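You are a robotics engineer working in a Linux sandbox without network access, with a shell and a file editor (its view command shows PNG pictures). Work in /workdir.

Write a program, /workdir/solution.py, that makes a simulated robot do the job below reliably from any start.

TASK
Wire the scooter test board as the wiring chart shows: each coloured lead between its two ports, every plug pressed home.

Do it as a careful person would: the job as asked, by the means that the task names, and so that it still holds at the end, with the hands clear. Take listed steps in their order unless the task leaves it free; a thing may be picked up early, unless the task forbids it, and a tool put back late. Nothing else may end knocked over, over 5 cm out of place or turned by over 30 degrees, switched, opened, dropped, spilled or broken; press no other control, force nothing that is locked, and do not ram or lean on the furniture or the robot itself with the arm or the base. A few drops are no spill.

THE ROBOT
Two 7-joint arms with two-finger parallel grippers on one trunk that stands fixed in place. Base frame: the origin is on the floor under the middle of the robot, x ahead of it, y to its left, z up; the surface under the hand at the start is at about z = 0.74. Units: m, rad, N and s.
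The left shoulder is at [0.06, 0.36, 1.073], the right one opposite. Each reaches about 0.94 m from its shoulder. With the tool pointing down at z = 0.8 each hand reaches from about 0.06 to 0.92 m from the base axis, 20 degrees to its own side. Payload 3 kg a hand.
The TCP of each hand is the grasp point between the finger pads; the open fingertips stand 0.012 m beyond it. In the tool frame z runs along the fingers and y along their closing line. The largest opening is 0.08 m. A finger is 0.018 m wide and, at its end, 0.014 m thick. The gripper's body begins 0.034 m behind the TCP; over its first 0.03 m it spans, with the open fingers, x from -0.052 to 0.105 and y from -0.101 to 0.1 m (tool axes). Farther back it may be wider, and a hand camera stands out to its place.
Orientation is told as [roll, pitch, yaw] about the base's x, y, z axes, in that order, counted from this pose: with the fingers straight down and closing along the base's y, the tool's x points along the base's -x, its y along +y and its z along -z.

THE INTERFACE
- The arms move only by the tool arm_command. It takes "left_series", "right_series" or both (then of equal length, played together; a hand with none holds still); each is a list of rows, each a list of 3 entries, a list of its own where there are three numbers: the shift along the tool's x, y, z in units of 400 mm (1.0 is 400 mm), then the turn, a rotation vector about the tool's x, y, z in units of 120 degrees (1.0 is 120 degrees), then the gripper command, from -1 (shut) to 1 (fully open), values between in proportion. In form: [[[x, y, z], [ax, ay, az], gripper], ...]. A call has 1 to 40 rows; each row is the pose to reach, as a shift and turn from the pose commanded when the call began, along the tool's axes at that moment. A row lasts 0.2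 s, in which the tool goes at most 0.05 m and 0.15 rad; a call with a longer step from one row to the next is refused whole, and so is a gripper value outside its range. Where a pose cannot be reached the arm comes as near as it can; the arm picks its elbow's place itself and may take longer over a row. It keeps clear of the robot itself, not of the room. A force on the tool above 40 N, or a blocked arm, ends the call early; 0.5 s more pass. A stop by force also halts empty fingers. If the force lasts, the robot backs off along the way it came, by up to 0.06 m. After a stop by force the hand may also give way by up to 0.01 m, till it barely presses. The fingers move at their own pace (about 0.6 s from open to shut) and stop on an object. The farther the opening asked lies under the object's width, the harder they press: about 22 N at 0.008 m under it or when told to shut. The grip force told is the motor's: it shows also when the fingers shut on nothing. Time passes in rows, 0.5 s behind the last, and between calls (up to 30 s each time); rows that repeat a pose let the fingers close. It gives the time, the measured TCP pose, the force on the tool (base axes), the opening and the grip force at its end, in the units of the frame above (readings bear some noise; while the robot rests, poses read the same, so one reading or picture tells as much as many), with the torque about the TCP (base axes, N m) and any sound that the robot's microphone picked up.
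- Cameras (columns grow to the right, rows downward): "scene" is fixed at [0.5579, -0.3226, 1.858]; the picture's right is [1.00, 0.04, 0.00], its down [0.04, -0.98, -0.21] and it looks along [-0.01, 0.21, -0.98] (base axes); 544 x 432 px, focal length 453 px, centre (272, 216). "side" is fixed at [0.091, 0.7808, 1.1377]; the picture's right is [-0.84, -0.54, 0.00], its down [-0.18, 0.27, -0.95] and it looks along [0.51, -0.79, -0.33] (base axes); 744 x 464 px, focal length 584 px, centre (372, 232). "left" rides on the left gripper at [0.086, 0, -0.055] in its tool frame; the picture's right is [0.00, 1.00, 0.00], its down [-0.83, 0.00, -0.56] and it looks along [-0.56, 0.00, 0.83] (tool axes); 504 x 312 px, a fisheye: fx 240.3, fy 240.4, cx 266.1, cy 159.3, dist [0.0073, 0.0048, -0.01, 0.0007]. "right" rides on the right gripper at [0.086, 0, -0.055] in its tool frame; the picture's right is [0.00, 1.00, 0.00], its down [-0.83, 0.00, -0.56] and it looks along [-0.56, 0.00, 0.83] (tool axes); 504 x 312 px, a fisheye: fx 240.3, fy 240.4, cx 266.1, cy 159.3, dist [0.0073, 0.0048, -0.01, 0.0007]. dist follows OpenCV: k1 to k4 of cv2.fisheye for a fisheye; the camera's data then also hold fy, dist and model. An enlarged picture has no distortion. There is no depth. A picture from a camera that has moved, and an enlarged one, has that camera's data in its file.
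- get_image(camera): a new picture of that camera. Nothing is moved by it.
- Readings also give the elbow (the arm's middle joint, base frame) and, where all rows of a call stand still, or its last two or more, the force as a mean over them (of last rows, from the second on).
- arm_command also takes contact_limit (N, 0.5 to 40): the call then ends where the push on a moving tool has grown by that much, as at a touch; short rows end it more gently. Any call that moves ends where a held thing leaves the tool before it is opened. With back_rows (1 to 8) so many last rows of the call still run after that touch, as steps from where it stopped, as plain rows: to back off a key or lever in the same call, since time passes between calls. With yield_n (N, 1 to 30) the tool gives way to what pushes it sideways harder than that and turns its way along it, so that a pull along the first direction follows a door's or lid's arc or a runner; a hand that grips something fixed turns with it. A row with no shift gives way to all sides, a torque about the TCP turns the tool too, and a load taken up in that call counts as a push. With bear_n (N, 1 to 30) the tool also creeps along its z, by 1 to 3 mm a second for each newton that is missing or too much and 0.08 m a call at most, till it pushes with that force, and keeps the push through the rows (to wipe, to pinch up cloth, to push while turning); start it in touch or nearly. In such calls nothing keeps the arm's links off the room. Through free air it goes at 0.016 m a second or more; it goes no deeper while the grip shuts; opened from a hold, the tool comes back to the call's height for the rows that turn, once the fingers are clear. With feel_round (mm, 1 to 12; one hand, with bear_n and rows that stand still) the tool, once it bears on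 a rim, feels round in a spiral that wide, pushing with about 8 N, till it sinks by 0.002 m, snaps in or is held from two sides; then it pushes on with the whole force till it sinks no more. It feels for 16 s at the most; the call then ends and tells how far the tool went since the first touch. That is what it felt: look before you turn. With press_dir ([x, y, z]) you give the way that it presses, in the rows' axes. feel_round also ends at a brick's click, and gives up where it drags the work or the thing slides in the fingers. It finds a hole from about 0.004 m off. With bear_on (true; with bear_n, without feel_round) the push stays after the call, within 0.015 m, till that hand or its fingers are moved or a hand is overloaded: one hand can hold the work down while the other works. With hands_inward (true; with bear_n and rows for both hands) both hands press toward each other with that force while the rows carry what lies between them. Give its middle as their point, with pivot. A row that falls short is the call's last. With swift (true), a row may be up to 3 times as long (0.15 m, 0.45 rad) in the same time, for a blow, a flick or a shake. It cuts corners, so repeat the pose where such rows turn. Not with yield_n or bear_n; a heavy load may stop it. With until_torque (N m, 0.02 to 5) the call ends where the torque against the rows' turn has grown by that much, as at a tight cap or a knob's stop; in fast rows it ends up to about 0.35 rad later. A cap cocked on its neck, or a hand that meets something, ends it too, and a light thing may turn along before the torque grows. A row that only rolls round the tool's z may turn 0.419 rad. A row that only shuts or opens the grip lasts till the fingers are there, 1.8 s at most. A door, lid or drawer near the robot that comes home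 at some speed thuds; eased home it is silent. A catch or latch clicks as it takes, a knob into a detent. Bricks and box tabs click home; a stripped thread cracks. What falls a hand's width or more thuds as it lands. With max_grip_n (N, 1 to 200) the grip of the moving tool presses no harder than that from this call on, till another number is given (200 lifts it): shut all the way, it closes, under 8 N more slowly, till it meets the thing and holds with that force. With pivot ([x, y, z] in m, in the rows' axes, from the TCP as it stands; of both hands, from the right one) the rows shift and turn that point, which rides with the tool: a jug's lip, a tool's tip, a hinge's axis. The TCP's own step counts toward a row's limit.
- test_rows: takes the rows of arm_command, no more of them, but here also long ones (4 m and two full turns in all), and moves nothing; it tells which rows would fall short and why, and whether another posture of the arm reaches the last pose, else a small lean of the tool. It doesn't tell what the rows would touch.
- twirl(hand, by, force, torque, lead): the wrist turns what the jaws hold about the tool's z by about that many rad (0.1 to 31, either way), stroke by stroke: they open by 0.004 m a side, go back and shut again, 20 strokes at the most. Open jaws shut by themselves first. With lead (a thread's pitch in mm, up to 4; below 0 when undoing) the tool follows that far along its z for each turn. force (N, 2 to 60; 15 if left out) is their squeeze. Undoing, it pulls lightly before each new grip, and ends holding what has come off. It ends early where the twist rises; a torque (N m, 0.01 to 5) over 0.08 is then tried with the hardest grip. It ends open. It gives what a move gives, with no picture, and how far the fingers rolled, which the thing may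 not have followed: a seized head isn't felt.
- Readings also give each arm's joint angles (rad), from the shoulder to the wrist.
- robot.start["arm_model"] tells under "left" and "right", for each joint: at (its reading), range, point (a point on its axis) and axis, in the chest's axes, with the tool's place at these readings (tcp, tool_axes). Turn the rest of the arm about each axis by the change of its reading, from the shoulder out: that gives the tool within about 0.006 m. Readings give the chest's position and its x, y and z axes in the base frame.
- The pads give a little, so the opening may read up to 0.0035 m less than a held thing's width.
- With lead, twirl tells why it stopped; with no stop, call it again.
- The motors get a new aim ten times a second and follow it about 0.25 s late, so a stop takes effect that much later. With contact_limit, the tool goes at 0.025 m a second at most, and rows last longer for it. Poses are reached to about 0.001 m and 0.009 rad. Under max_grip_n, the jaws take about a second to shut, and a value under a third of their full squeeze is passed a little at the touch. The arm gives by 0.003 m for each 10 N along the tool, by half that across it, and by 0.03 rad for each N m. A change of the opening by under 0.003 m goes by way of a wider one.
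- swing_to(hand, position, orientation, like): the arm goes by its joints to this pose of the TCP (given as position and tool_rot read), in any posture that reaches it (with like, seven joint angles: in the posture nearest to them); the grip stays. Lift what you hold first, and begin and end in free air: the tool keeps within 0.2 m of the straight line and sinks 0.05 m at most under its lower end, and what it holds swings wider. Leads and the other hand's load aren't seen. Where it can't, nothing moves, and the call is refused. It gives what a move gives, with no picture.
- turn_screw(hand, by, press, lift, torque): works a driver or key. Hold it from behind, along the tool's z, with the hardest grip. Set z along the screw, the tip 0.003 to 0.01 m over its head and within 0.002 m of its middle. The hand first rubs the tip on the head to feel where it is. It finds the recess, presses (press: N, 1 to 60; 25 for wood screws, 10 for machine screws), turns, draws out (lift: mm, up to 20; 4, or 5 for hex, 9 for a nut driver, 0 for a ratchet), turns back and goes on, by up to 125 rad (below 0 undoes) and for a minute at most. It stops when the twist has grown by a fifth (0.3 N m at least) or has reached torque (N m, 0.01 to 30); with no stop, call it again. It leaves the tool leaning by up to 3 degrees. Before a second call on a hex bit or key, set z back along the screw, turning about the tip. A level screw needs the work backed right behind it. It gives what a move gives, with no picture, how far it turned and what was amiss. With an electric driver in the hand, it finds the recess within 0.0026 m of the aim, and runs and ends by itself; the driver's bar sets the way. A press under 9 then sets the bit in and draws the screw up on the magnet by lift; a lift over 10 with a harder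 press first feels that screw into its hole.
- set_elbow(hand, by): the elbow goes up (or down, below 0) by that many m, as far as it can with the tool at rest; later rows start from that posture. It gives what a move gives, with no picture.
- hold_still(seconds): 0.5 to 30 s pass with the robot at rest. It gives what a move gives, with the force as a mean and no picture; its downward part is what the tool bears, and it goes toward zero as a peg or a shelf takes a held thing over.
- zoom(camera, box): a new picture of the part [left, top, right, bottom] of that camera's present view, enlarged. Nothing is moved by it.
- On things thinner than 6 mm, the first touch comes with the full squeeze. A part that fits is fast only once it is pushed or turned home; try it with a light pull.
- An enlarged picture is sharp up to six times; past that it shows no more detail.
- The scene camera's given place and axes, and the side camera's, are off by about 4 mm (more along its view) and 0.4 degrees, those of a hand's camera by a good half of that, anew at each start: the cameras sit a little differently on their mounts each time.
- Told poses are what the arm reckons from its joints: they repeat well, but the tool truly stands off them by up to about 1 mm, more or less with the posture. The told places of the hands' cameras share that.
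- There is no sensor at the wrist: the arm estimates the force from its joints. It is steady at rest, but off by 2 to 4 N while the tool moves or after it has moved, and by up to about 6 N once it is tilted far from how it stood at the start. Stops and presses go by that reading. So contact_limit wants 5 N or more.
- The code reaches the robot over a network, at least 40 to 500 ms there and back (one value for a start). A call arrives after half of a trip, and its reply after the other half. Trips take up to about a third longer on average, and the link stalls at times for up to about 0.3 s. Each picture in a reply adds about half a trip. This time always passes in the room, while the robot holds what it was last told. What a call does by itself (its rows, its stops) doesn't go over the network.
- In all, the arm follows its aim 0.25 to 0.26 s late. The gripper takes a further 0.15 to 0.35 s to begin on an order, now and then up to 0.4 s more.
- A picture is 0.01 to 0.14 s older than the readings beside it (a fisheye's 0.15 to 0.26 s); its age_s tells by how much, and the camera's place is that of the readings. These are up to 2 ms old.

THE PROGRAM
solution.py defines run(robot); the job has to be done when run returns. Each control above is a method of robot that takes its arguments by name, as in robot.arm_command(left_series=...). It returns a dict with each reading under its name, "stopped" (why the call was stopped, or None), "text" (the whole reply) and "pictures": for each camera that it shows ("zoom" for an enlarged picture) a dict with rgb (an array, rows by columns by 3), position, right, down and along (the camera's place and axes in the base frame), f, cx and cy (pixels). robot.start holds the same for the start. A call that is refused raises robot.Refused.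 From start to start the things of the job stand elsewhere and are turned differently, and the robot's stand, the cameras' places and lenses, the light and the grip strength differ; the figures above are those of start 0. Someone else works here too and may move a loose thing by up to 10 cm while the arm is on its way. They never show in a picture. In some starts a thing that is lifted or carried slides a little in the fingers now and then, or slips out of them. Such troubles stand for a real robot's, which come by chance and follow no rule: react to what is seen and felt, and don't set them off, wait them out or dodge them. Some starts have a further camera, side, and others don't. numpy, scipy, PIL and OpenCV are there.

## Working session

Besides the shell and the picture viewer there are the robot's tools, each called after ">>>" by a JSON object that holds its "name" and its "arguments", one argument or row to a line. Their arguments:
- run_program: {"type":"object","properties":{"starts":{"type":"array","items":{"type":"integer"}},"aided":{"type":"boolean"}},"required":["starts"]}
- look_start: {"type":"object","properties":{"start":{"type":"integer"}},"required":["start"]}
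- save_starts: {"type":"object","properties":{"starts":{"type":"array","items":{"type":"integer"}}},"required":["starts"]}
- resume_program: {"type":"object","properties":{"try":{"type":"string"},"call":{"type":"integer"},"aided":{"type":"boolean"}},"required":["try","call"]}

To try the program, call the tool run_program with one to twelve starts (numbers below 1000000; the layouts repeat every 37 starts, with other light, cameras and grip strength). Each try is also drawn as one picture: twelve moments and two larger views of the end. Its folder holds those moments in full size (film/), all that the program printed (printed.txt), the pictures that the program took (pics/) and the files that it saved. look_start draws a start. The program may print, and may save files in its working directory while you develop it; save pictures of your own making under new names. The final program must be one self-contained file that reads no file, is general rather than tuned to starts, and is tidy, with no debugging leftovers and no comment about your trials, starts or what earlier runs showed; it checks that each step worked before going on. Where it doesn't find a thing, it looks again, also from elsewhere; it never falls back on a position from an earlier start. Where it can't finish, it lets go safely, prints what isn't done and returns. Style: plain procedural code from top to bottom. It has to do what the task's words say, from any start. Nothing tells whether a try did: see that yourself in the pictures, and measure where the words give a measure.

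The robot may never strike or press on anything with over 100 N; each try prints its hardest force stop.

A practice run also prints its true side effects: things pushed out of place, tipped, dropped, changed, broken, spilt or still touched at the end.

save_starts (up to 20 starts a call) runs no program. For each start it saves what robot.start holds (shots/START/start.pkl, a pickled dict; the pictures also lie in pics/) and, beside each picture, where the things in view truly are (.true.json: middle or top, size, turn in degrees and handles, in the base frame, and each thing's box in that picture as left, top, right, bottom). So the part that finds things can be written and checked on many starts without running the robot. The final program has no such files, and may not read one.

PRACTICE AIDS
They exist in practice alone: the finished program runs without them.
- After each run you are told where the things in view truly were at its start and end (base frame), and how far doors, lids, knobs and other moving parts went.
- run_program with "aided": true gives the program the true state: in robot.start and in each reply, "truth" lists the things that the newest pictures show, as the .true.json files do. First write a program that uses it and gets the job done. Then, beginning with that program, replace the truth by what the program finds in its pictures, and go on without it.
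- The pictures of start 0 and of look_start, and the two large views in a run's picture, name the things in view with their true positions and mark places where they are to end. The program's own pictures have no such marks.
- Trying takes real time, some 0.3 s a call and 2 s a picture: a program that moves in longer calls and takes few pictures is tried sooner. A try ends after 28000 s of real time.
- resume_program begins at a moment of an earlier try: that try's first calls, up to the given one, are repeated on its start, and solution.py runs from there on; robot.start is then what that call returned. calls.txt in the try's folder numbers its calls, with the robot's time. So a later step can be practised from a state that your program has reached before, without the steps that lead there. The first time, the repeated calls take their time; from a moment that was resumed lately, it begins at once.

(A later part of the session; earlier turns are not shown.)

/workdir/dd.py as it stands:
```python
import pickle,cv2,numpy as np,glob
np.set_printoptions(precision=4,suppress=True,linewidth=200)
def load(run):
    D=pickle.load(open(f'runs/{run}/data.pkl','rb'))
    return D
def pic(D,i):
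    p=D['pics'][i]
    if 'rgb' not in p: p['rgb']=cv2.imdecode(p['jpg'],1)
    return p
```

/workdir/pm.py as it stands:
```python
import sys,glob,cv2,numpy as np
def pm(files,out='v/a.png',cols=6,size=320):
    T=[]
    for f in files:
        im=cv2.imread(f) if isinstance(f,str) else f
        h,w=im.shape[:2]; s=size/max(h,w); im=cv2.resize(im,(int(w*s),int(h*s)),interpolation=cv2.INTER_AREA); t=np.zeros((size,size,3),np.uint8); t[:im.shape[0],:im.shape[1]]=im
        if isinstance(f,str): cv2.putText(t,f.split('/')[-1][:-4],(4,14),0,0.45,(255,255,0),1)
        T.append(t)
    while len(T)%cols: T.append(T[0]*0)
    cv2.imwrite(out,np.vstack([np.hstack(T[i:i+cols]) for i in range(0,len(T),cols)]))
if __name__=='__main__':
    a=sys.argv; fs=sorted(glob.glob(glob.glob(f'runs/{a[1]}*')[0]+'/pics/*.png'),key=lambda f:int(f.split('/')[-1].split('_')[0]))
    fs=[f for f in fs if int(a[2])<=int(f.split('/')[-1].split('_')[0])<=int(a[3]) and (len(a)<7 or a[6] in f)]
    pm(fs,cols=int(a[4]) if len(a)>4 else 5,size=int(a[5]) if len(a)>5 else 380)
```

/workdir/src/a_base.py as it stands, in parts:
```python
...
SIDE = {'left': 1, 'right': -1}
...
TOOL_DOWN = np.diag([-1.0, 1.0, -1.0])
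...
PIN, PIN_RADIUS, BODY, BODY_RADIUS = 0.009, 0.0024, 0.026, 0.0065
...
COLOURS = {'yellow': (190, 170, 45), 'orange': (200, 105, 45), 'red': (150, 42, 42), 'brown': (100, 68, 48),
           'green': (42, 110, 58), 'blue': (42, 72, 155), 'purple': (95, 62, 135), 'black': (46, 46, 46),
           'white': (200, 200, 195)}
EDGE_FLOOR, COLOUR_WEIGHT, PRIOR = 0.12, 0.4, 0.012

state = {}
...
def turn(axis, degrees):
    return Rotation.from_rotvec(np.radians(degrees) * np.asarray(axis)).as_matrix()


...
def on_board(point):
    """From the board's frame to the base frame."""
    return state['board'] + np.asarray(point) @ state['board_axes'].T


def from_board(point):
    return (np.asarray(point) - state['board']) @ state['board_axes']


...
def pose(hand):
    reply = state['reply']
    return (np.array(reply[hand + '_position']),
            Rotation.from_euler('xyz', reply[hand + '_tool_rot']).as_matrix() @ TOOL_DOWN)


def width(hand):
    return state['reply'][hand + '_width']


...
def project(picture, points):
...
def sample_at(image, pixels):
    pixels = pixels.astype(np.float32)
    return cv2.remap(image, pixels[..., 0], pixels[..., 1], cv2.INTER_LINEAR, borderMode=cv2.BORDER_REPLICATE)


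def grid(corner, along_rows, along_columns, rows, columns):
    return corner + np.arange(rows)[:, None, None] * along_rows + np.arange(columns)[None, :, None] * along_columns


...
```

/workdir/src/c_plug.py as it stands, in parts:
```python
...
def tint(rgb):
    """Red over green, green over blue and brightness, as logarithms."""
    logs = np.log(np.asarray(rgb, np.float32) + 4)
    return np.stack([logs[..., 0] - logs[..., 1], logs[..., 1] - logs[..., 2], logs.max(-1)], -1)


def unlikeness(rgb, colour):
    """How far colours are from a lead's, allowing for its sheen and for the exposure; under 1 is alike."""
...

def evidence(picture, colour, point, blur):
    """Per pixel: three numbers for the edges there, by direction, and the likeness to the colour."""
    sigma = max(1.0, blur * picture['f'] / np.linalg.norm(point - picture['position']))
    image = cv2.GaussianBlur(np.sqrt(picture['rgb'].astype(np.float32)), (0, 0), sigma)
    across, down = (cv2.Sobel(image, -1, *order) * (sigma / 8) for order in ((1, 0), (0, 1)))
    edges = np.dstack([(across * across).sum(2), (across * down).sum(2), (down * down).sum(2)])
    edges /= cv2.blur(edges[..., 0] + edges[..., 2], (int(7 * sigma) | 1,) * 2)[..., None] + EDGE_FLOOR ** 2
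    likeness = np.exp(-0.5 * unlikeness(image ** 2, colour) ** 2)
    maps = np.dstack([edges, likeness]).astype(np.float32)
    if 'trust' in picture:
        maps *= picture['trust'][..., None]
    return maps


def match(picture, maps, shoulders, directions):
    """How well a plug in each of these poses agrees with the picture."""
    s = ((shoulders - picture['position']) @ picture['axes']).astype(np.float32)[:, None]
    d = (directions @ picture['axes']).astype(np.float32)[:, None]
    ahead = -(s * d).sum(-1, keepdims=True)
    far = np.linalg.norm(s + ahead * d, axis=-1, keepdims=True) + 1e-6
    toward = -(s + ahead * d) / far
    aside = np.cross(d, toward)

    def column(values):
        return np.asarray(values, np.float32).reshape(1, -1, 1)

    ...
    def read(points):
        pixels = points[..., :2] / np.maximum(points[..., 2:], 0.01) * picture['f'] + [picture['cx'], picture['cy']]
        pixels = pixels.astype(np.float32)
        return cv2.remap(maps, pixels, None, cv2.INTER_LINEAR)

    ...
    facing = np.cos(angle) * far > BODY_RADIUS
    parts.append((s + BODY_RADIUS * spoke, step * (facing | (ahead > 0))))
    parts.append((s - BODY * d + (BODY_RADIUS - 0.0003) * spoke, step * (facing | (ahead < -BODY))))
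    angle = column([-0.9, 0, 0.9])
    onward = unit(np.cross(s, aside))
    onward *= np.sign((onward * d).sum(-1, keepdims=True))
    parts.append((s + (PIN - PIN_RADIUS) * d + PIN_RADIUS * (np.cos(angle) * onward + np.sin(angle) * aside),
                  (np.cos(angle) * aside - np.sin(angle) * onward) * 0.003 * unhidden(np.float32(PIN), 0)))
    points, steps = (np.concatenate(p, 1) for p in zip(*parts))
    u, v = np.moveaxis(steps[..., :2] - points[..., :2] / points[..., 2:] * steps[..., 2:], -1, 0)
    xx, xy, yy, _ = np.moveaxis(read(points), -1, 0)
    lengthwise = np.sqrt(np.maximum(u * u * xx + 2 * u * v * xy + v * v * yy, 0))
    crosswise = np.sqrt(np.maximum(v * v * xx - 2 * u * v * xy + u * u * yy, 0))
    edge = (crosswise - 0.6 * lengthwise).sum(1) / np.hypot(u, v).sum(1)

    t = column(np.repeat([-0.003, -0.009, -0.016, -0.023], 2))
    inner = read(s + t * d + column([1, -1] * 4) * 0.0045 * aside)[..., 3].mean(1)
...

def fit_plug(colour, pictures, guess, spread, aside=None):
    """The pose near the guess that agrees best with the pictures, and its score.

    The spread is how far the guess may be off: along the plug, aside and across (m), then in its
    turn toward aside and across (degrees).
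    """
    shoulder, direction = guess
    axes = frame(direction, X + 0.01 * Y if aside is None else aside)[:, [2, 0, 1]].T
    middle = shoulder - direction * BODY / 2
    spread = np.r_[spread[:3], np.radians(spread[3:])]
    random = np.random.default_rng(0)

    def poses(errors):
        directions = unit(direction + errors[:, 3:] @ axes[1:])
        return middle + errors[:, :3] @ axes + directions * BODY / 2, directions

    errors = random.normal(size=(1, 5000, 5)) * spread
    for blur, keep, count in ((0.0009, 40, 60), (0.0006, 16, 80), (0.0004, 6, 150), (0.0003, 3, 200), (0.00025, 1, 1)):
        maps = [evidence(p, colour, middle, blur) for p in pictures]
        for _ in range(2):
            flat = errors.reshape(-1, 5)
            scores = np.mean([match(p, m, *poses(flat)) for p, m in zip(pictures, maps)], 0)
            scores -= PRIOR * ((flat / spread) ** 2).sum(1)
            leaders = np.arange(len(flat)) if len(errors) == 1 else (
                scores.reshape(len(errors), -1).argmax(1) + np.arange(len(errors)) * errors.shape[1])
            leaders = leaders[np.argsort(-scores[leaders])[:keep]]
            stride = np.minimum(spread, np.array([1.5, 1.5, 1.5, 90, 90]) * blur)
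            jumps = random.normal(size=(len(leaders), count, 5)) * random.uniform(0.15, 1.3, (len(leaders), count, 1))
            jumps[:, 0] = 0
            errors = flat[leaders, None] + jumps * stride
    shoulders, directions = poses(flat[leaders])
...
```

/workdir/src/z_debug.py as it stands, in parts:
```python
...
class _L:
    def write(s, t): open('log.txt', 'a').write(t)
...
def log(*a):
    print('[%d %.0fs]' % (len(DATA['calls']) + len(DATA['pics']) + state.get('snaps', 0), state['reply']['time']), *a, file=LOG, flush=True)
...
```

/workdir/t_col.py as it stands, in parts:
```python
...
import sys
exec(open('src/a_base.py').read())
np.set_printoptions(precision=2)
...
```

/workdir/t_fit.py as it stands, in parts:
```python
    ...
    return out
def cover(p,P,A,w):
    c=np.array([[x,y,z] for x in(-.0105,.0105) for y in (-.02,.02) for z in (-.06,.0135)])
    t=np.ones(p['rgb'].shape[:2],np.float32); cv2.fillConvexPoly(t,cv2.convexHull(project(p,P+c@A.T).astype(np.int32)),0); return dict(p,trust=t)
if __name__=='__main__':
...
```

```bash
cd /workdir
for s in 11 20; do grep -v 'felt\|chart\|yellow' runs/012_start$s/log.txt | cut -c1-420; done; grep -h 'calibrated' runs/012_*/log.txt | sed 's/.*\] \[\([0-9, ]*\)\] /\1 /' | cut -c1-50; grep -h "chart" runs/012_*/log.txt | cut -c1-50 | head -3; grep -h yellow runs/012_*/log.txt | sed 's/^\[[0-9 s]*\]//' | sort | uniq -c; grep -c 'reach\|leant' runs/012_*/log.txt | tr '\n' ' '
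```

```text
[13 26s]     stopped in row 6 (left hand): the force on the tool passed its limit at 40 N (the readings are from after the  [] ('left', [0.5241, 0.0283, 0.7761], [0.1, 0.7, -1.1], 0.0037, [0.457, 0.583, 0.148, 2.114, -0.185, 0.457, 0.745])
[27 53s]     stopped in row 7 (right hand): the force on the tool changed by as much as was asked; the commanded pose now l [] ('right', [0.5238, -0.0714, 0.7766], [0.8, 1.1, 0.6], 0.0041, [0.407, 0.536, 0.133, 2.206, -0.168, 0.407, 0.681])
[29 58s] calibrated [ 0.5249 -0.02    0.7641  0.598 ] [ 0.0006 -0.0008  0.002  -0.0026  0.0033 -0.0041  0.0007] [ 0.0008 -0.0004  0.0024 -0.0004  0.0008 -0.0113 -0.0021] [18, 18, 12, 17, 9, 18, 18, 11, 16, 9] 0.2687137689195792
[42 79s] real time 215.05806159973145
[13 21s]     stopped in row 7 (left hand): the force on the tool passed its limit at 40 N (the readings are from after the  [] ('left', [0.5781, -0.0239, 0.7759], [0.7, 0.0, -0.7], 0.0037, [0.508, 0.737, 0.134, 1.808, -0.152, 0.609, 0.733])
[27 44s]     stopped in row 6 (right hand): the force on the tool changed by as much as was asked; the commanded pose now l [] ('right', [0.578, -0.1243, 0.7762], [-0.1, -3.1, -1.1], 0.0037, [0.34, 0.576, 0.079, 2.119, -0.099, 0.452, 0.494])
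[29 48s] calibrated [ 0.5748 -0.0709  0.7641  0.1104] [ 0.0012 -0.0027 -0.0039  0.0039  0.0035 -0.0021 -0.0028] [ 0.0007  0.0002  0.0061  0.0023  0.0042 -0.0058 -0.0005] [18, 18, 12, 17, 10, 18, 18, 11, 16, 8] 0.36216226381334327
[42 65s] real time 169.25870013237
18, 18, 12, 17, 9, 18, 18, 11, 16, 9 0.26871376891
18, 18, 12, 17, 9, 18, 18, 11, 16, 9 0.17893104954
18, 18, 12, 17, 10, 18, 18, 11, 16, 9 0.4384993025
18, 18, 12, 16, 10, 18, 18, 11, 16, 9 0.3174321059
18, 18, 11, 16, 9, 18, 18, 11, 16, 9 0.25546802397
18, 18, 12, 17, 9, 18, 18, 11, 16, 9 0.43822981078
18, 18, 12, 17, 10, 18, 18, 11, 16, 8 0.3621622638
18, 18, 12, 16, 10, 18, 18, 11, 16, 9 0.3276632316
18, 18, 12, 16, 9, 18, 18, 11, 16, 9 0.32546591920
18, 18, 12, 16, 9, 18, 18, 11, 16, 9 0.30652984426
18, 18, 12, 17, 10, 18, 18, 11, 16, 9 0.1630652239
18, 18, 12, 17, 10, 18, 18, 11, 16, 9 0.1973578450
[32 65s] chart 0.82731855 1.0458286 18
[33 62s] chart 0.7513352 1.1829526 18
[32 58s] chart 0.8161787 0.57121485 18
     12  {'yellow': [0, 10], 'orange': [7, 8], 'red': [12, 13], 'brown': [2, 4], 'green': [9, 15], 'blue': [3, 5], 'purple': [14, 16], 'black': [6, 17], 'white': [1, 11]}
runs/012_start11/log.txt:0 runs/012_start13/log.txt:0 runs/012_start14/log.txt:0 runs/012_start15/log.txt:0 runs/012_start17/log.txt:0 runs/012_start19/log.txt:0 runs/012_start20/log.txt:0 runs/012_start21/log.txt:0 runs/012_start23/log.txt:0 runs/012_start24/log.txt:0 runs/012_start7/log.txt:0 runs/012_start9/log.txt:1 
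```

```bash
cd /workdir && python3 - <<'E'
s=open('src/c_plug.py').read()
old=s[s.index('def evidence('):s.index('def match(')]
new='''def edges_of(rgb, sigma):
    """The blurred picture, and per pixel three numbers for how strong its edges are in each direction."""
    image = cv2.GaussianBlur(np.sqrt(rgb.astype(np.float32)), (0, 0), sigma)
    across, down = (cv2.Sobel(image, -1, *order, scale=sigma / 8) for order in ((1, 0), (0, 1)))
    edges = np.dstack([cv2.transform(a * b, np.ones((1, 3))) for a, b in ((across, across), (across, down), (down, down))])
    return image ** 2, edges / (cv2.blur(edges[..., 0] + edges[..., 2], (int(7 * sigma) | 1,) * 2)[..., None] + EDGE_FLOOR ** 2)


def likeness(rgb, colour):
    return np.exp(-0.5 * unlikeness(rgb, colour) ** 2).astype(np.float32)


def without_fingers(picture, hand):
    """The picture with the part blanked that the hand's fingers and palm cover."""
    position, axes = pose(hand)
    inner = width(hand) / 2 - 0.001
    clear = np.ones(picture['rgb'].shape[:2], np.float32)
    for sides, end in (((inner, inner + 0.02), 0.0135), ((-inner, -inner - 0.02), 0.0135), ((inner, 0.1), -0.008),
                       ((-inner, -0.1), -0.008), ((-0.1, 0.1), -0.026)):
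        corners = np.array(list(itertools.product((-0.0105, 0.0105), sides, (-0.05, end))))
        cv2.fillConvexPoly(clear, cv2.convexHull(project(picture, position + corners @ axes.T).astype(np.int32)), 0)
    return dict(picture, weight=clear)


def evidence(picture, colour, point, blur):
    sigma = max(1.0, blur * picture['f'] / np.linalg.norm(point - picture['position']))
    image, edges = edges_of(picture['rgb'], sigma)
    return (np.dstack([edges, likeness(image, colour)]) * np.atleast_3d(picture.get('weight', 1))).astype(np.float32)


'''
s=s.replace(old,new)
old=s[s.index("    points, steps = (np.concatenate"):s.index("def fit_plug")]
new='''
    def crossing(points, steps):
        """The strength of the edges that run along and across the steps, and the steps' length in the picture."""
        u, v = np.moveaxis(steps[..., :2] - points[..., :2] / points[..., 2:] * steps[..., 2:], -1, 0)
        xx, xy, yy, _ = np.moveaxis(read(points), -1, 0)
        return (np.sqrt(np.maximum(v * v * xx - 2 * u * v * xy + u * u * yy, 0)).sum(1),
                np.sqrt(np.maximum(u * u * xx + 2 * u * v * xy + v * v * yy, 0)).sum(1), np.hypot(u, v).sum(1) + 1e-9)

    along, across, length = crossing(*(np.concatenate(p, 1) for p in zip(*parts)))
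    angle = column([-0.6, 0, 0.6] * 7)
    skin = s + column(np.repeat(np.linspace(-0.003, -0.022, 7), 3)) * d + BODY_RADIUS * (np.cos(angle) * toward + np.sin(angle) * aside)
    _, blemish, skin_length = crossing(skin, np.broadcast_to(d, skin.shape))
    t, offset, weight = (column(c) for c in COLOUR_SPOTS.T)
    tinted = (read(s + t * d + offset * aside)[..., 3:] * weight).sum((1, 2))
    return (along - 0.6 * across) / length - SMOOTH_WEIGHT * blemish / skin_length + COLOUR_WEIGHT * tinted


'''
s=s.replace(old,new)
s=s.replace("scores -= PRIOR * ((flat / spread) ** 2).sum(1)","scores -= PRIOR * np.log1p(((2 * flat / spread) ** 2).sum(1))")
s=s.replace("    errors = random.normal(size=(1, 5000, 5)) * spread\n","    errors = random.normal(size=(1, 6000, 5)) * random.uniform(0.3, 1.4, (1, 6000, 1)) * spread\n")
s+='''

def spot_plugs(picture, colour, middle, axes, size, angles):
    """Shapes of a plug's body and of this colour in a plane: score, middle and axis, the best first."""
    step, count, found = BODY / 24, int(size / BODY * 24), []
    for angle in angles:
        along, across = (axes @ turn(Z, angle)).T[:2] * step
        points = grid(middle - (along + across) * count / 2, along, across, count, count)
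        pixels = project(picture, points)
        image, edges = edges_of(sample_at(picture['rgb'], pixels), 1.1)
        edges = np.sqrt(edges.clip(0))
        side = cv2.blur(edges[..., 0] - 0.6 * edges[..., 2], (1, 23))
        end = cv2.blur(edges[..., 2] - 0.6 * edges[..., 0], (11, 1))
        score = np.minimum(np.roll(side, 6, 1), np.roll(side, -6, 1)) + 0.25 * (np.roll(end, 12, 0) + np.roll(end, -12, 0))
        score += 0.4 * cv2.blur(likeness(image, colour), (9, 21)) - 0.5 * cv2.blur(edges[..., 2], (7, 17))
        seen = np.ones(picture['rgb'].shape[:2], np.float32) * picture.get('weight', 1)
        score *= cv2.remap(seen, pixels.astype(np.float32), None, cv2.INTER_NEAREST)
        body = cv2.blur(image, (7, 17))
        for peak in zip(*np.nonzero((score > 0.45) & (score == cv2.dilate(score, np.ones((15, 15)))))):
            misfits = {name: unlikeness(body[peak], name) for name in COLOURS}
            if misfits[colour] < min(min(misfits.values()) + 0.5, 2.5):
                found.append((score[peak], points[peak], along / step))
    found.sort(key=lambda spot: -spot[0])
    return [a for i, a in enumerate(found) if all(np.linalg.norm(a[1] - b[1]) > 0.015 for b in found[:i])]


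def cable_score(picture, image, colour, points, headings):
    """How much the picture looks like this colour's cable lying at the points, with these headings."""
    aside = np.stack([-np.sin(headings), np.cos(headings), 0 * headings], -1)[..., None, :]
    pixels = project(picture, points[..., None, :] + aside * np.array([-0.004, -0.0008, 0.0008, 0.004])[:, None])
    seen = sample_at(image, pixels.reshape(-1, 4, 2)).reshape(pixels.shape[:-1] + (4,))
    core = seen[..., 1:3, :].mean(-2)
    contrast = np.linalg.norm(np.sqrt(seen[..., ::3, :3]) - np.sqrt(core[..., None, :3]), axis=-1).min(-1)
    return np.tanh(contrast / 1.2) * likeness(core[..., :3], colour) ** 0.5 * core[..., 3]


def cable_image(picture):
    image = cv2.GaussianBlur(picture['rgb'].astype(np.float32), (0, 0), 0.8)
    return np.dstack([image, np.ones(image.shape[:2], np.float32) * picture.get('weight', 1)])


def trace_cable(picture, colour, plug):
    """Points, a short step apart, of the cable that leaves this plug, as far as it can be followed."""
    image, turns = cable_image(picture), np.radians(np.arange(-24, 25, 6))
    paths = (plug[0] - plug[1] * (BODY + 0.009) - Z * 0.004)[None, None]
    headings, totals, best = np.arctan2(-plug[1][1:2], -plug[1][:1]), np.zeros(1), (0, paths[0])
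    for _ in range(int(CABLE / 0.006)):
        headings = (headings[:, None] + turns).ravel()
        paths = np.repeat(paths, len(turns), 0)
        steps = 0.006 * np.c_[np.cos(headings), np.sin(headings), 0 * headings]
        gains = sum(cable_score(picture, image, colour, paths[:, -1] + steps * share, headings) for share in (0.5, 1)) / 2
        totals = (totals[:, None] - 1.2 * turns ** 2).ravel() + gains - 0.3
        paths = np.concatenate([paths, (paths[:, -1] + steps)[:, None]], 1)
        order = np.argsort(-totals)
        cells = np.round(np.c_[paths[order, -1, :2] / 0.0007, headings[order] / 0.1])
        order = order[np.sort(np.unique(cells, axis=0, return_index=True)[1])[:250]]
        paths, headings, totals = paths[order], headings[order], totals[order]
        if totals[0] > best[0]:
            best = (totals[0], paths[0])
    return best[1], best[0]
'''
open('src/c_plug.py','w').write(s)
s=open('src/a_base.py').read()
s=s.replace("EDGE_FLOOR, COLOUR_WEIGHT, PRIOR = 0.12, 0.4, 0.012\n","""# Spots where a plug has its colour, and spots beside it where it has not: place, offset to the side, weight.
COLOUR_SPOTS = np.array([(t / 1000, side * offset / 1000, weight) for side in (1, -1) for t, offset, weight in (
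    (-2, 4.5, 0.1), (-10, 4.5, 0.1), (-17, 4.5, 0.1), (-24, 4.5, 0.1), (-31, 1.5, 0.1),
    (5, 1, -0.07), (-3, 8.5, -0.05), (-13, 8.5, -0.05), (-23, 8.5, -0.05), (-32, 6.5, -0.05))])
CABLE = 0.26
EDGE_FLOOR, COLOUR_WEIGHT, SMOOTH_WEIGHT, PRIOR = 0.12, 0.4, 0.5, 0.03
""")
open('src/a_base.py','w').write(s)
s=open('t_fit.py').read()
s=s.replace("return dict(p,trust=t)","return dict(p,weight=t*WS)").replace("def cover(","WS=2\ndef cover(")
open('t_fit.py','w').write(s)
E
python3 t_fit.py cross & python3 t_fit.py along > /tmp/o; wait; cat /tmp/o
```

```text
cross 96 0.60s each
[[-3.4  -1.03 -1.56 -3.86 -4.78  0.5   0.12]
 [-3.03 -0.71 -1.15 -2.56 -2.23  0.57  0.63]
 [-1.72  0.12  0.14 -0.09 -0.01  0.77  1.91]
 [ 0.1   0.94  2.01  1.83  3.26  0.94  3.41]
 [ 4.77  1.3   3.53  3.95  9.9   1.02  6.59]]
along 95 0.61s each
[[-2.19 -1.36 -1.29 -2.4  -5.55  0.44  0.22]
 [-2.01 -0.53 -1.13 -1.4  -3.4   0.51  0.39]
 [-0.34  0.35 -0.07  0.24 -1.49  0.63  1.  ]
 [ 0.52  1.63  1.11  1.8   2.03  0.75  2.35]
 [ 1.32  2.11  2.11  2.91  3.36  0.85  2.59]]
```

```bash
cd /workdir && cat >> src/c_plug.py <<'E'


def lying_plugs(picture, colour, middle):
    """The plugs of this colour that lie about the middle with a cable on them: score, plug and cable, the best first."""
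    found = []
    for _, point, axis in spot_plugs(picture, colour, middle + Z * BODY_RADIUS, np.eye(3), 0.5, range(0, 180, 10))[:5]:
        plug, score = max((fit_plug(colour, [picture], (point + way * BODY / 2, way), (0.002, 0.0015, 0.0005, 5, 1), np.cross(Z, way))
                           for way in (axis, -axis)), key=lambda fit: fit[1])
        cable, length = trace_cable(picture, colour, plug)
        found.append((score, length, plug, cable))
    return found
E
cat > t_t.py <<'E'
from t_fit import *
ims=[]; t0=time.time(); G=[];B=[]
for s in map(int,sys.argv[2:]):
    D=load(f'012_start{s}'); state.update(D['state'])
    for k,p in enumerate([p for p in D['pics'] if p['tag']=='survey']):
        if k%2: continue
        p=pic(D,p['index']); h=p['hand']; P,A=p['poses'][h]
        state['reply']={h+'_position':P,h+'_tool_rot':Rotation.from_matrix(A@TOOL_DOWN).as_euler('xyz'),h+'_width':p['widths'][h]}
        p=without_fingers(p,h); im=(p['rgb'][...,::-1]*(.6+.4*p['weight'][...,None])).astype(np.uint8)
        for c in COLOURS:
            real=(c in('orange','yellow','purple','brown','black'))==(h=='left')
            for sc,L,q,cab in lying_plugs(p,c,on_board([.03,SIDE[h]*.35,-.024])):
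                print(s,h,c,'real' if real else 'FALSE',round(sc,2),round(L,1),len(cab),from_board(q[0]).round(2),file=open('v/tt.txt','a'))
                if sc<.45 or L<2: continue
                col=tuple(int(min(255,v*1.5)) for v in COLOURS[c][::-1]) if c!='brown' else (255,255,0)
                for u in project(p,cab): cv2.circle(im,(int(u[0])+7,int(u[1])),1,col,-1)
                a,b=project(p,[q[0]-q[1]*.026,q[0]+q[1]*.01]).astype(int); cv2.arrowedLine(im,tuple(a),tuple(b),(255,0,255),1,tipLength=.3); cv2.putText(im,f'{c[:3]}{sc:.1f}',tuple(b-[20,4]),0,.4,(0,255,0),1)
        cv2.putText(im,str(s),(4,24),0,.8,(255,255,0),2); ims.append(im)
pickle.dump(ims,open(f'v/{sys.argv[1]}.pkl','wb')); print(time.time()-t0)
E
rm -f v/tt.txt; python3 t_t.py a 9 11 13 & python3 t_t.py b 15 19 24; wait; python3 -c "
import pickle; from pm import pm
pm(pickle.load(open('v/a.pkl','rb'))+pickle.load(open('v/b.pkl','rb')),cols=4,size=480)"
```

```text
279.2005617618561
283.9676249027252
```

View /workdir/v/a.png

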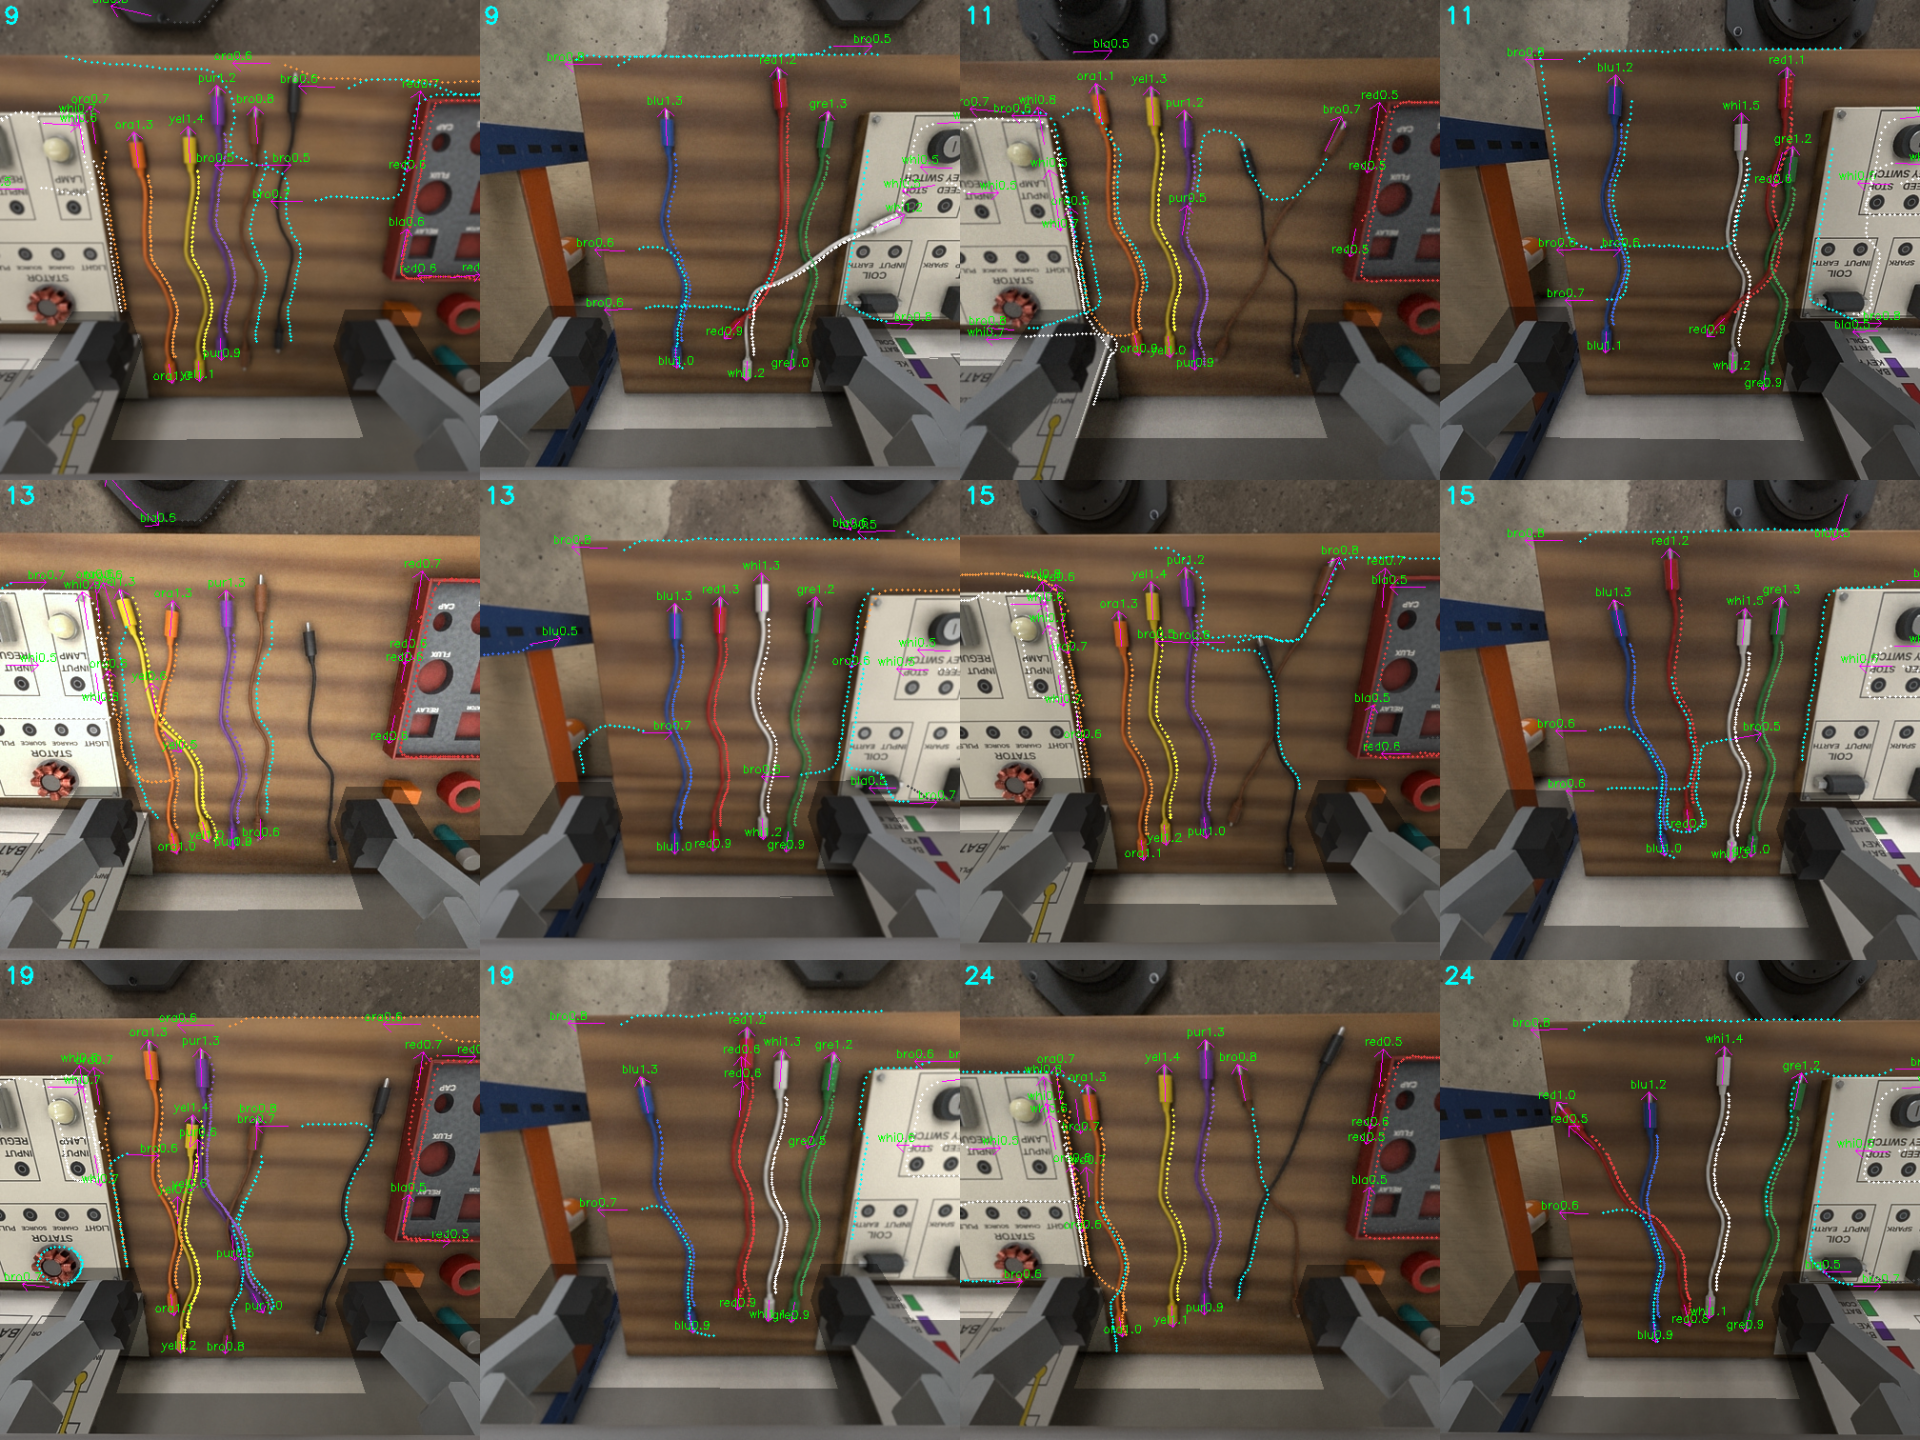

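```bash
cd /workdir && cat > t_a.py <<'E'
from t_fit import *
ims=[]
for s in (11,13,15):
    D=load(f'012_start{s}'); state.update(D['state']); p=pic(D,[p['index'] for p in D['pics'] if p['tag']=='survey'][0])
    im=cv2.GaussianBlur(p['rgb'].astype(np.float32),(0,0),1.0)[40:420,100:440]; t=tint(im)
    ims+=[im[...,::-1].astype(np.uint8),cv2.applyColorMap(np.clip((t[...,0]-.1)*600,0,255).astype(np.uint8),cv2.COLORMAP_TURBO)]
    for tr in p['truth']: pass
for s,c,pts in ((11,'brown',[(.429,.473),(.7,.357)]),(11,'black',[(.447,.383),(.729,.466)]),(13,'brown',[(.51,.25),(.804,.255)]),(13,'black',[(.555,.306),(.843,.365)]),(15,'black',[(.469,.397)]),(9,'black',[(.539,.286)])):
    D=load(f'012_start{s}'); p=pic(D,[p['index'] for p in D['pics'] if p['tag']=='survey'][0])
    for q in pts:
        v=sample_at(p['rgb'],project(p,grid(np.r_[q,.75]-[.008,.002,0],X*.001,Y*.001,16,5))).mean((0,1)); print(s,c,v,tint(v),{k:round(float(unlikeness(v,k)),1) for k in('brown','black')})
pm(ims,cols=6,size=320)
E
python3 t_a.py; grep black v/tt.txt | head -8
```

```text
11 brown [76.36 52.39 37.54] [0.35 0.31 4.39] {'brown': 0.4, 'black': 6.7}
11 brown [66.96 42.59 27.89] [0.42 0.38 4.26] {'brown': 0.6, 'black': 8.1}
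11 black [40.76 38.3  36.12] [0.06 0.05 3.8 ] {'brown': 2.2, 'black': 1.1}
11 black [26.39 25.48 24.35] [0.03 0.04 3.41] {'brown': 2.8, 'black': 1.1}
13 brown [156.89 106.39  78.24] [0.38 0.29 5.08] {'brown': 0.8, 'black': 7.1}
13 brown [110.81  72.81  49.83] [0.4  0.36 4.74] {'brown': 0.2, 'black': 7.8}
13 black [82.09 81.44 80.16] [0.01 0.02 4.46] {'brown': 2.2, 'black': 0.9}
13 black [43.3  39.98 36.67] [0.07 0.08 3.86] {'brown': 2.0, 'black': 1.5}
15 black [43.94 42.1  40.96] [0.04 0.02 3.87] {'brown': 2.3, 'black': 0.7}
9 black [54.02 53.33 53.02] [0.01 0.01 4.06] {'brown': 2.4, 'black': 0.3}
15 left black real 0.88 0 1 [-0.06  0.41 -0.02]
15 left black real 0.55 18.9 44 [ 0.01  0.55 -0.02]
15 left black real 0.44 0.4 3 [-0.22  0.21 -0.02]
15 left black real 0.26 0.3 3 [-0.22  0.29 -0.02]
15 left black real 0.52 21.0 44 [-0.12  0.55 -0.02]
9 left black real 0.94 0 1 [-0.15  0.41 -0.02]
9 left black real 0.34 0 1 [ 0.04  0.07 -0.02]
9 left black real 0.63 0 1 [ 0.14  0.4  -0.02]
```

View /workdir/v/a.png

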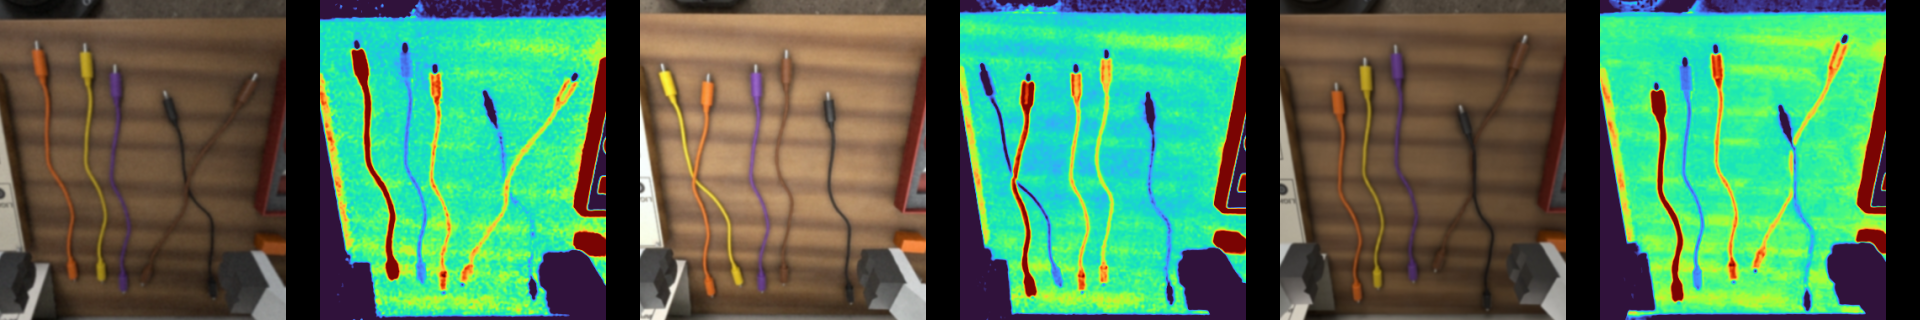

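```bash
cd /workdir && python3 - <<'E'
s=open('src/c_plug.py').read()
s=s[:s.index("def spot_plugs(")]
s+='''def standing_out(picture, colour):
    """Per pixel: how far it goes from its surroundings toward the colour (1 is all the way), and how truly."""
    image = cv2.GaussianBlur(picture['rgb'].astype(np.float32), (0, 0), 0.9)
    around = tint(cv2.medianBlur(picture['rgb'], 61))
    seen, wanted = ((tint(c) - around) / [0.025, 0.05, 0.2] for c in (image, COLOURS[colour]))
    size = np.linalg.norm(wanted, axis=2) + 0.5
    share = (seen * wanted).sum(2) / size ** 2
    miss = np.linalg.norm(seen - share.clip(0, 1.3)[..., None] * wanted, axis=2) / (1.5 + 0.2 * size * share.clip(0, 1))
    return np.dstack([share, np.exp(-0.5 * miss ** 2) * picture.get('weight', 1)]).astype(np.float32)


def spot_plugs(picture, coloured, middle, axes, size, angles):
    """Shapes of a plug's body in a plane, helped by a map of the colour: score, middle and axis, the best first."""
    step, count, found = BODY / 24, int(size / BODY * 24), []
    layers = np.dstack([picture['rgb'], coloured]).astype(np.float32)
    for angle in angles:
        along, across = (axes @ turn(Z, angle)).T[:2] * step
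        points = grid(middle - (along + across) * count / 2, along, across, count, count)
        view = cv2.remap(layers, project(picture, points).astype(np.float32), None, cv2.INTER_LINEAR)
        edges = np.sqrt(edges_of(view[..., :3], 1.1)[1].clip(0))
        side = cv2.blur(edges[..., 0] - 0.6 * edges[..., 2], (1, 23))
        end = cv2.blur(edges[..., 2] - 0.6 * edges[..., 0], (11, 1))
        body, strip = cv2.blur(view[..., 3], (11, 23)), cv2.blur(view[..., 3], (3, 23))
        score = np.minimum(np.roll(side, 6, 1), np.roll(side, -6, 1)) + 0.25 * (np.roll(end, 12, 0) + np.roll(end, -12, 0))
        score += body - 0.25 * (np.roll(strip, 10, 1) + np.roll(strip, -10, 1) + np.roll(body, 25, 0) + np.roll(body, -25, 0))
        score -= 0.5 * cv2.blur(edges[..., 2], (7, 17))
        peaks = (score > 0.4) & (body > 0.15) & (score == cv2.dilate(score, np.ones((15, 15))))
        found += [(value, point, along / step) for value, point in zip(score[peaks], points[peaks])]
    found = sorted(found, key=lambda spot: -spot[0])[:60]
    return [a for i, a in enumerate(found) if all(np.linalg.norm(a[1] - b[1]) > 0.015 for b in found[:i])]


def cable_score(picture, standing, points, headings):
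    """How much the picture looks like a cable lying at the points with these headings, from 0 to 1."""
    aside = np.stack([-np.sin(headings), np.cos(headings), 0 * headings], -1)[:, None]
    seen = sample_at(standing, project(picture, points[:, None] + aside * np.array([-0.0045, -0.0008, 0.0008, 0.0045])[:, None]))
    core = seen[:, 1:3].mean(1)
    return np.clip((core[:, 0] - seen[:, ::3, 0].max(1).clip(0)) / 0.5, 0, 1) * core[:, 1]


def trace_cable(picture, standing, plug):
    """Points, a short step apart, of the cable that leaves this plug, as far as it can be followed."""
    turns = np.radians(np.arange(-24, 25, 6))
    paths = (plug[0] - plug[1] * (BODY + 0.009) - Z * 0.004)[None, None]
    headings, totals, best = np.arctan2(-plug[1][1:2], -plug[1][:1]), np.zeros(1), (0, paths[0])
    for _ in range(int(CABLE / CABLE_STEP)):
        headings = (headings[:, None] + turns).ravel()
        paths = np.repeat(paths, len(turns), 0)
        steps = CABLE_STEP * np.c_[np.cos(headings), np.sin(headings), 0 * headings]
        gains = sum(cable_score(picture, standing, paths[:, -1] + steps * share, headings) for share in (0.5, 1)) / 2
        totals = (totals[:, None] - 1.5 * turns ** 2).ravel() + gains - 0.25
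        paths = np.concatenate([paths, (paths[:, -1] + steps)[:, None]], 1)
        order = np.argsort(-totals)
        cells = np.round(np.c_[paths[order, -1, :2] / 0.0007, headings[order] / 0.1])
        order = order[np.sort(np.unique(cells, axis=0, return_index=True)[1])[:250]]
        paths, headings, totals = paths[order], headings[order], totals[order]
        if totals[0] > best[0]:
            best = (totals[0], paths[0])
    return best[1], best[0]


def lying_plugs(picture, colour, middle):
    """The plugs of this colour that lie about the middle with a cable on them: score, plug and cable, the best first."""
    standing, found = standing_out(picture, colour), []
    coloured = standing[..., 0].clip(0, 0.8) / 0.8 * standing[..., 1]
    for sp, point, axis in spot_plugs(picture, coloured, middle + Z * BODY_RADIUS, np.eye(3), 0.48, range(0, 180, 10))[:4]:
        plug, score = max((fit_plug(colour, [picture], (point + way * BODY / 2, way), (0.002, 0.0015, 0.0005, 5, 1), np.cross(Z, way))
                           for way in (axis, -axis)), key=lambda fit: fit[1])
        cable, length = trace_cable(picture, standing, plug)
        found.append((score, length, plug, cable, sp))
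    return found
'''
open('src/c_plug.py','w').write(s)
s=open('src/a_base.py').read().replace("CABLE = 0.26\n","CABLE, CABLE_STEP = 0.255, 0.006\n"); open('src/a_base.py','w').write(s)
s=open('t_t.py').read().replace("for sc,L,q,cab in","for sc,L,q,cab,sp in").replace("round(sc,2),round(L,1)","'%.2f %.2f %.1f'%(sp,sc,L)").replace("if sc<.45 or L<2","if sp+sc+min(L,15)/30<1.6").replace("{sc:.1f}","{sp+sc+min(L,15)/30:.1f}"); open('t_t.py','w').write(s)
E
rm -f v/tt.txt; export OMP_NUM_THREADS=1; python3 t_t.py a 9 11 13 & python3 t_t.py b 15 19 24; wait; python3 -c "
import pickle; from pm import pm
pm(pickle.load(open('v/a.pkl','rb'))+pickle.load(open('v/b.pkl','rb')),cols=4,size=420)"; echo FALSE; grep FALSE v/tt.txt | awk '{m=$7>15?15:$7; print $5+$6+m/30, $0}' | sort -rn | head -6; echo best real; grep real v/tt.txt | awk '{m=$7>15?15:$7; v=$5+$6+m/30; k=$1" "$3; if(v>b[k]){b[k]=v;l[k]=$0}} END{for(k in b) print b[k],l[k]}' | sort -n | head -8
```

```text
142.52160215377808
144.9427592754364
FALSE
3.55667 11 right black FALSE 1.92 1.33 9.2 43 [-0.11 -0.29 -0.02]
3.45 11 right black FALSE 1.97 1.16 9.6 43 [ 0.21 -0.27 -0.02]
3.42667 24 right black FALSE 1.94 1.18 9.2 43 [-0.14 -0.31 -0.02]
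3.15333 24 right black FALSE 1.82 1.02 9.4 43 [ 0.18 -0.31 -0.02]
3.13 19 left white FALSE 1.80 0.84 14.7 33 [-0.12  0.18 -0.02]
3.08 15 right black FALSE 1.77 1.25 1.8 43 [-0.1  -0.28 -0.02]
best real
2.44 11 left brown real 1.25 0.69 17.5 43 [-0.11  0.49 -0.02]
2.61 13 left brown real 1.52 0.59 22.7 43 [ 0.19  0.38 -0.02]
2.66667 15 left brown real 1.44 0.77 13.7 43 [-0.14  0.48 -0.02]
2.67333 24 left brown real 1.43 0.77 14.2 43 [-0.12  0.39 -0.02]
2.76333 24 left black real 1.67 0.86 7.0 31 [-0.15  0.49 -0.02]
2.86333 15 left black real 1.89 0.88 2.8 16 [-0.06  0.41 -0.02]
2.91667 19 left black real 1.57 1.03 9.5 43 [-0.11  0.5  -0.02]
2.93 11 left black real 2.03 0.88 0.6 12 [-0.09  0.4  -0.02]
```

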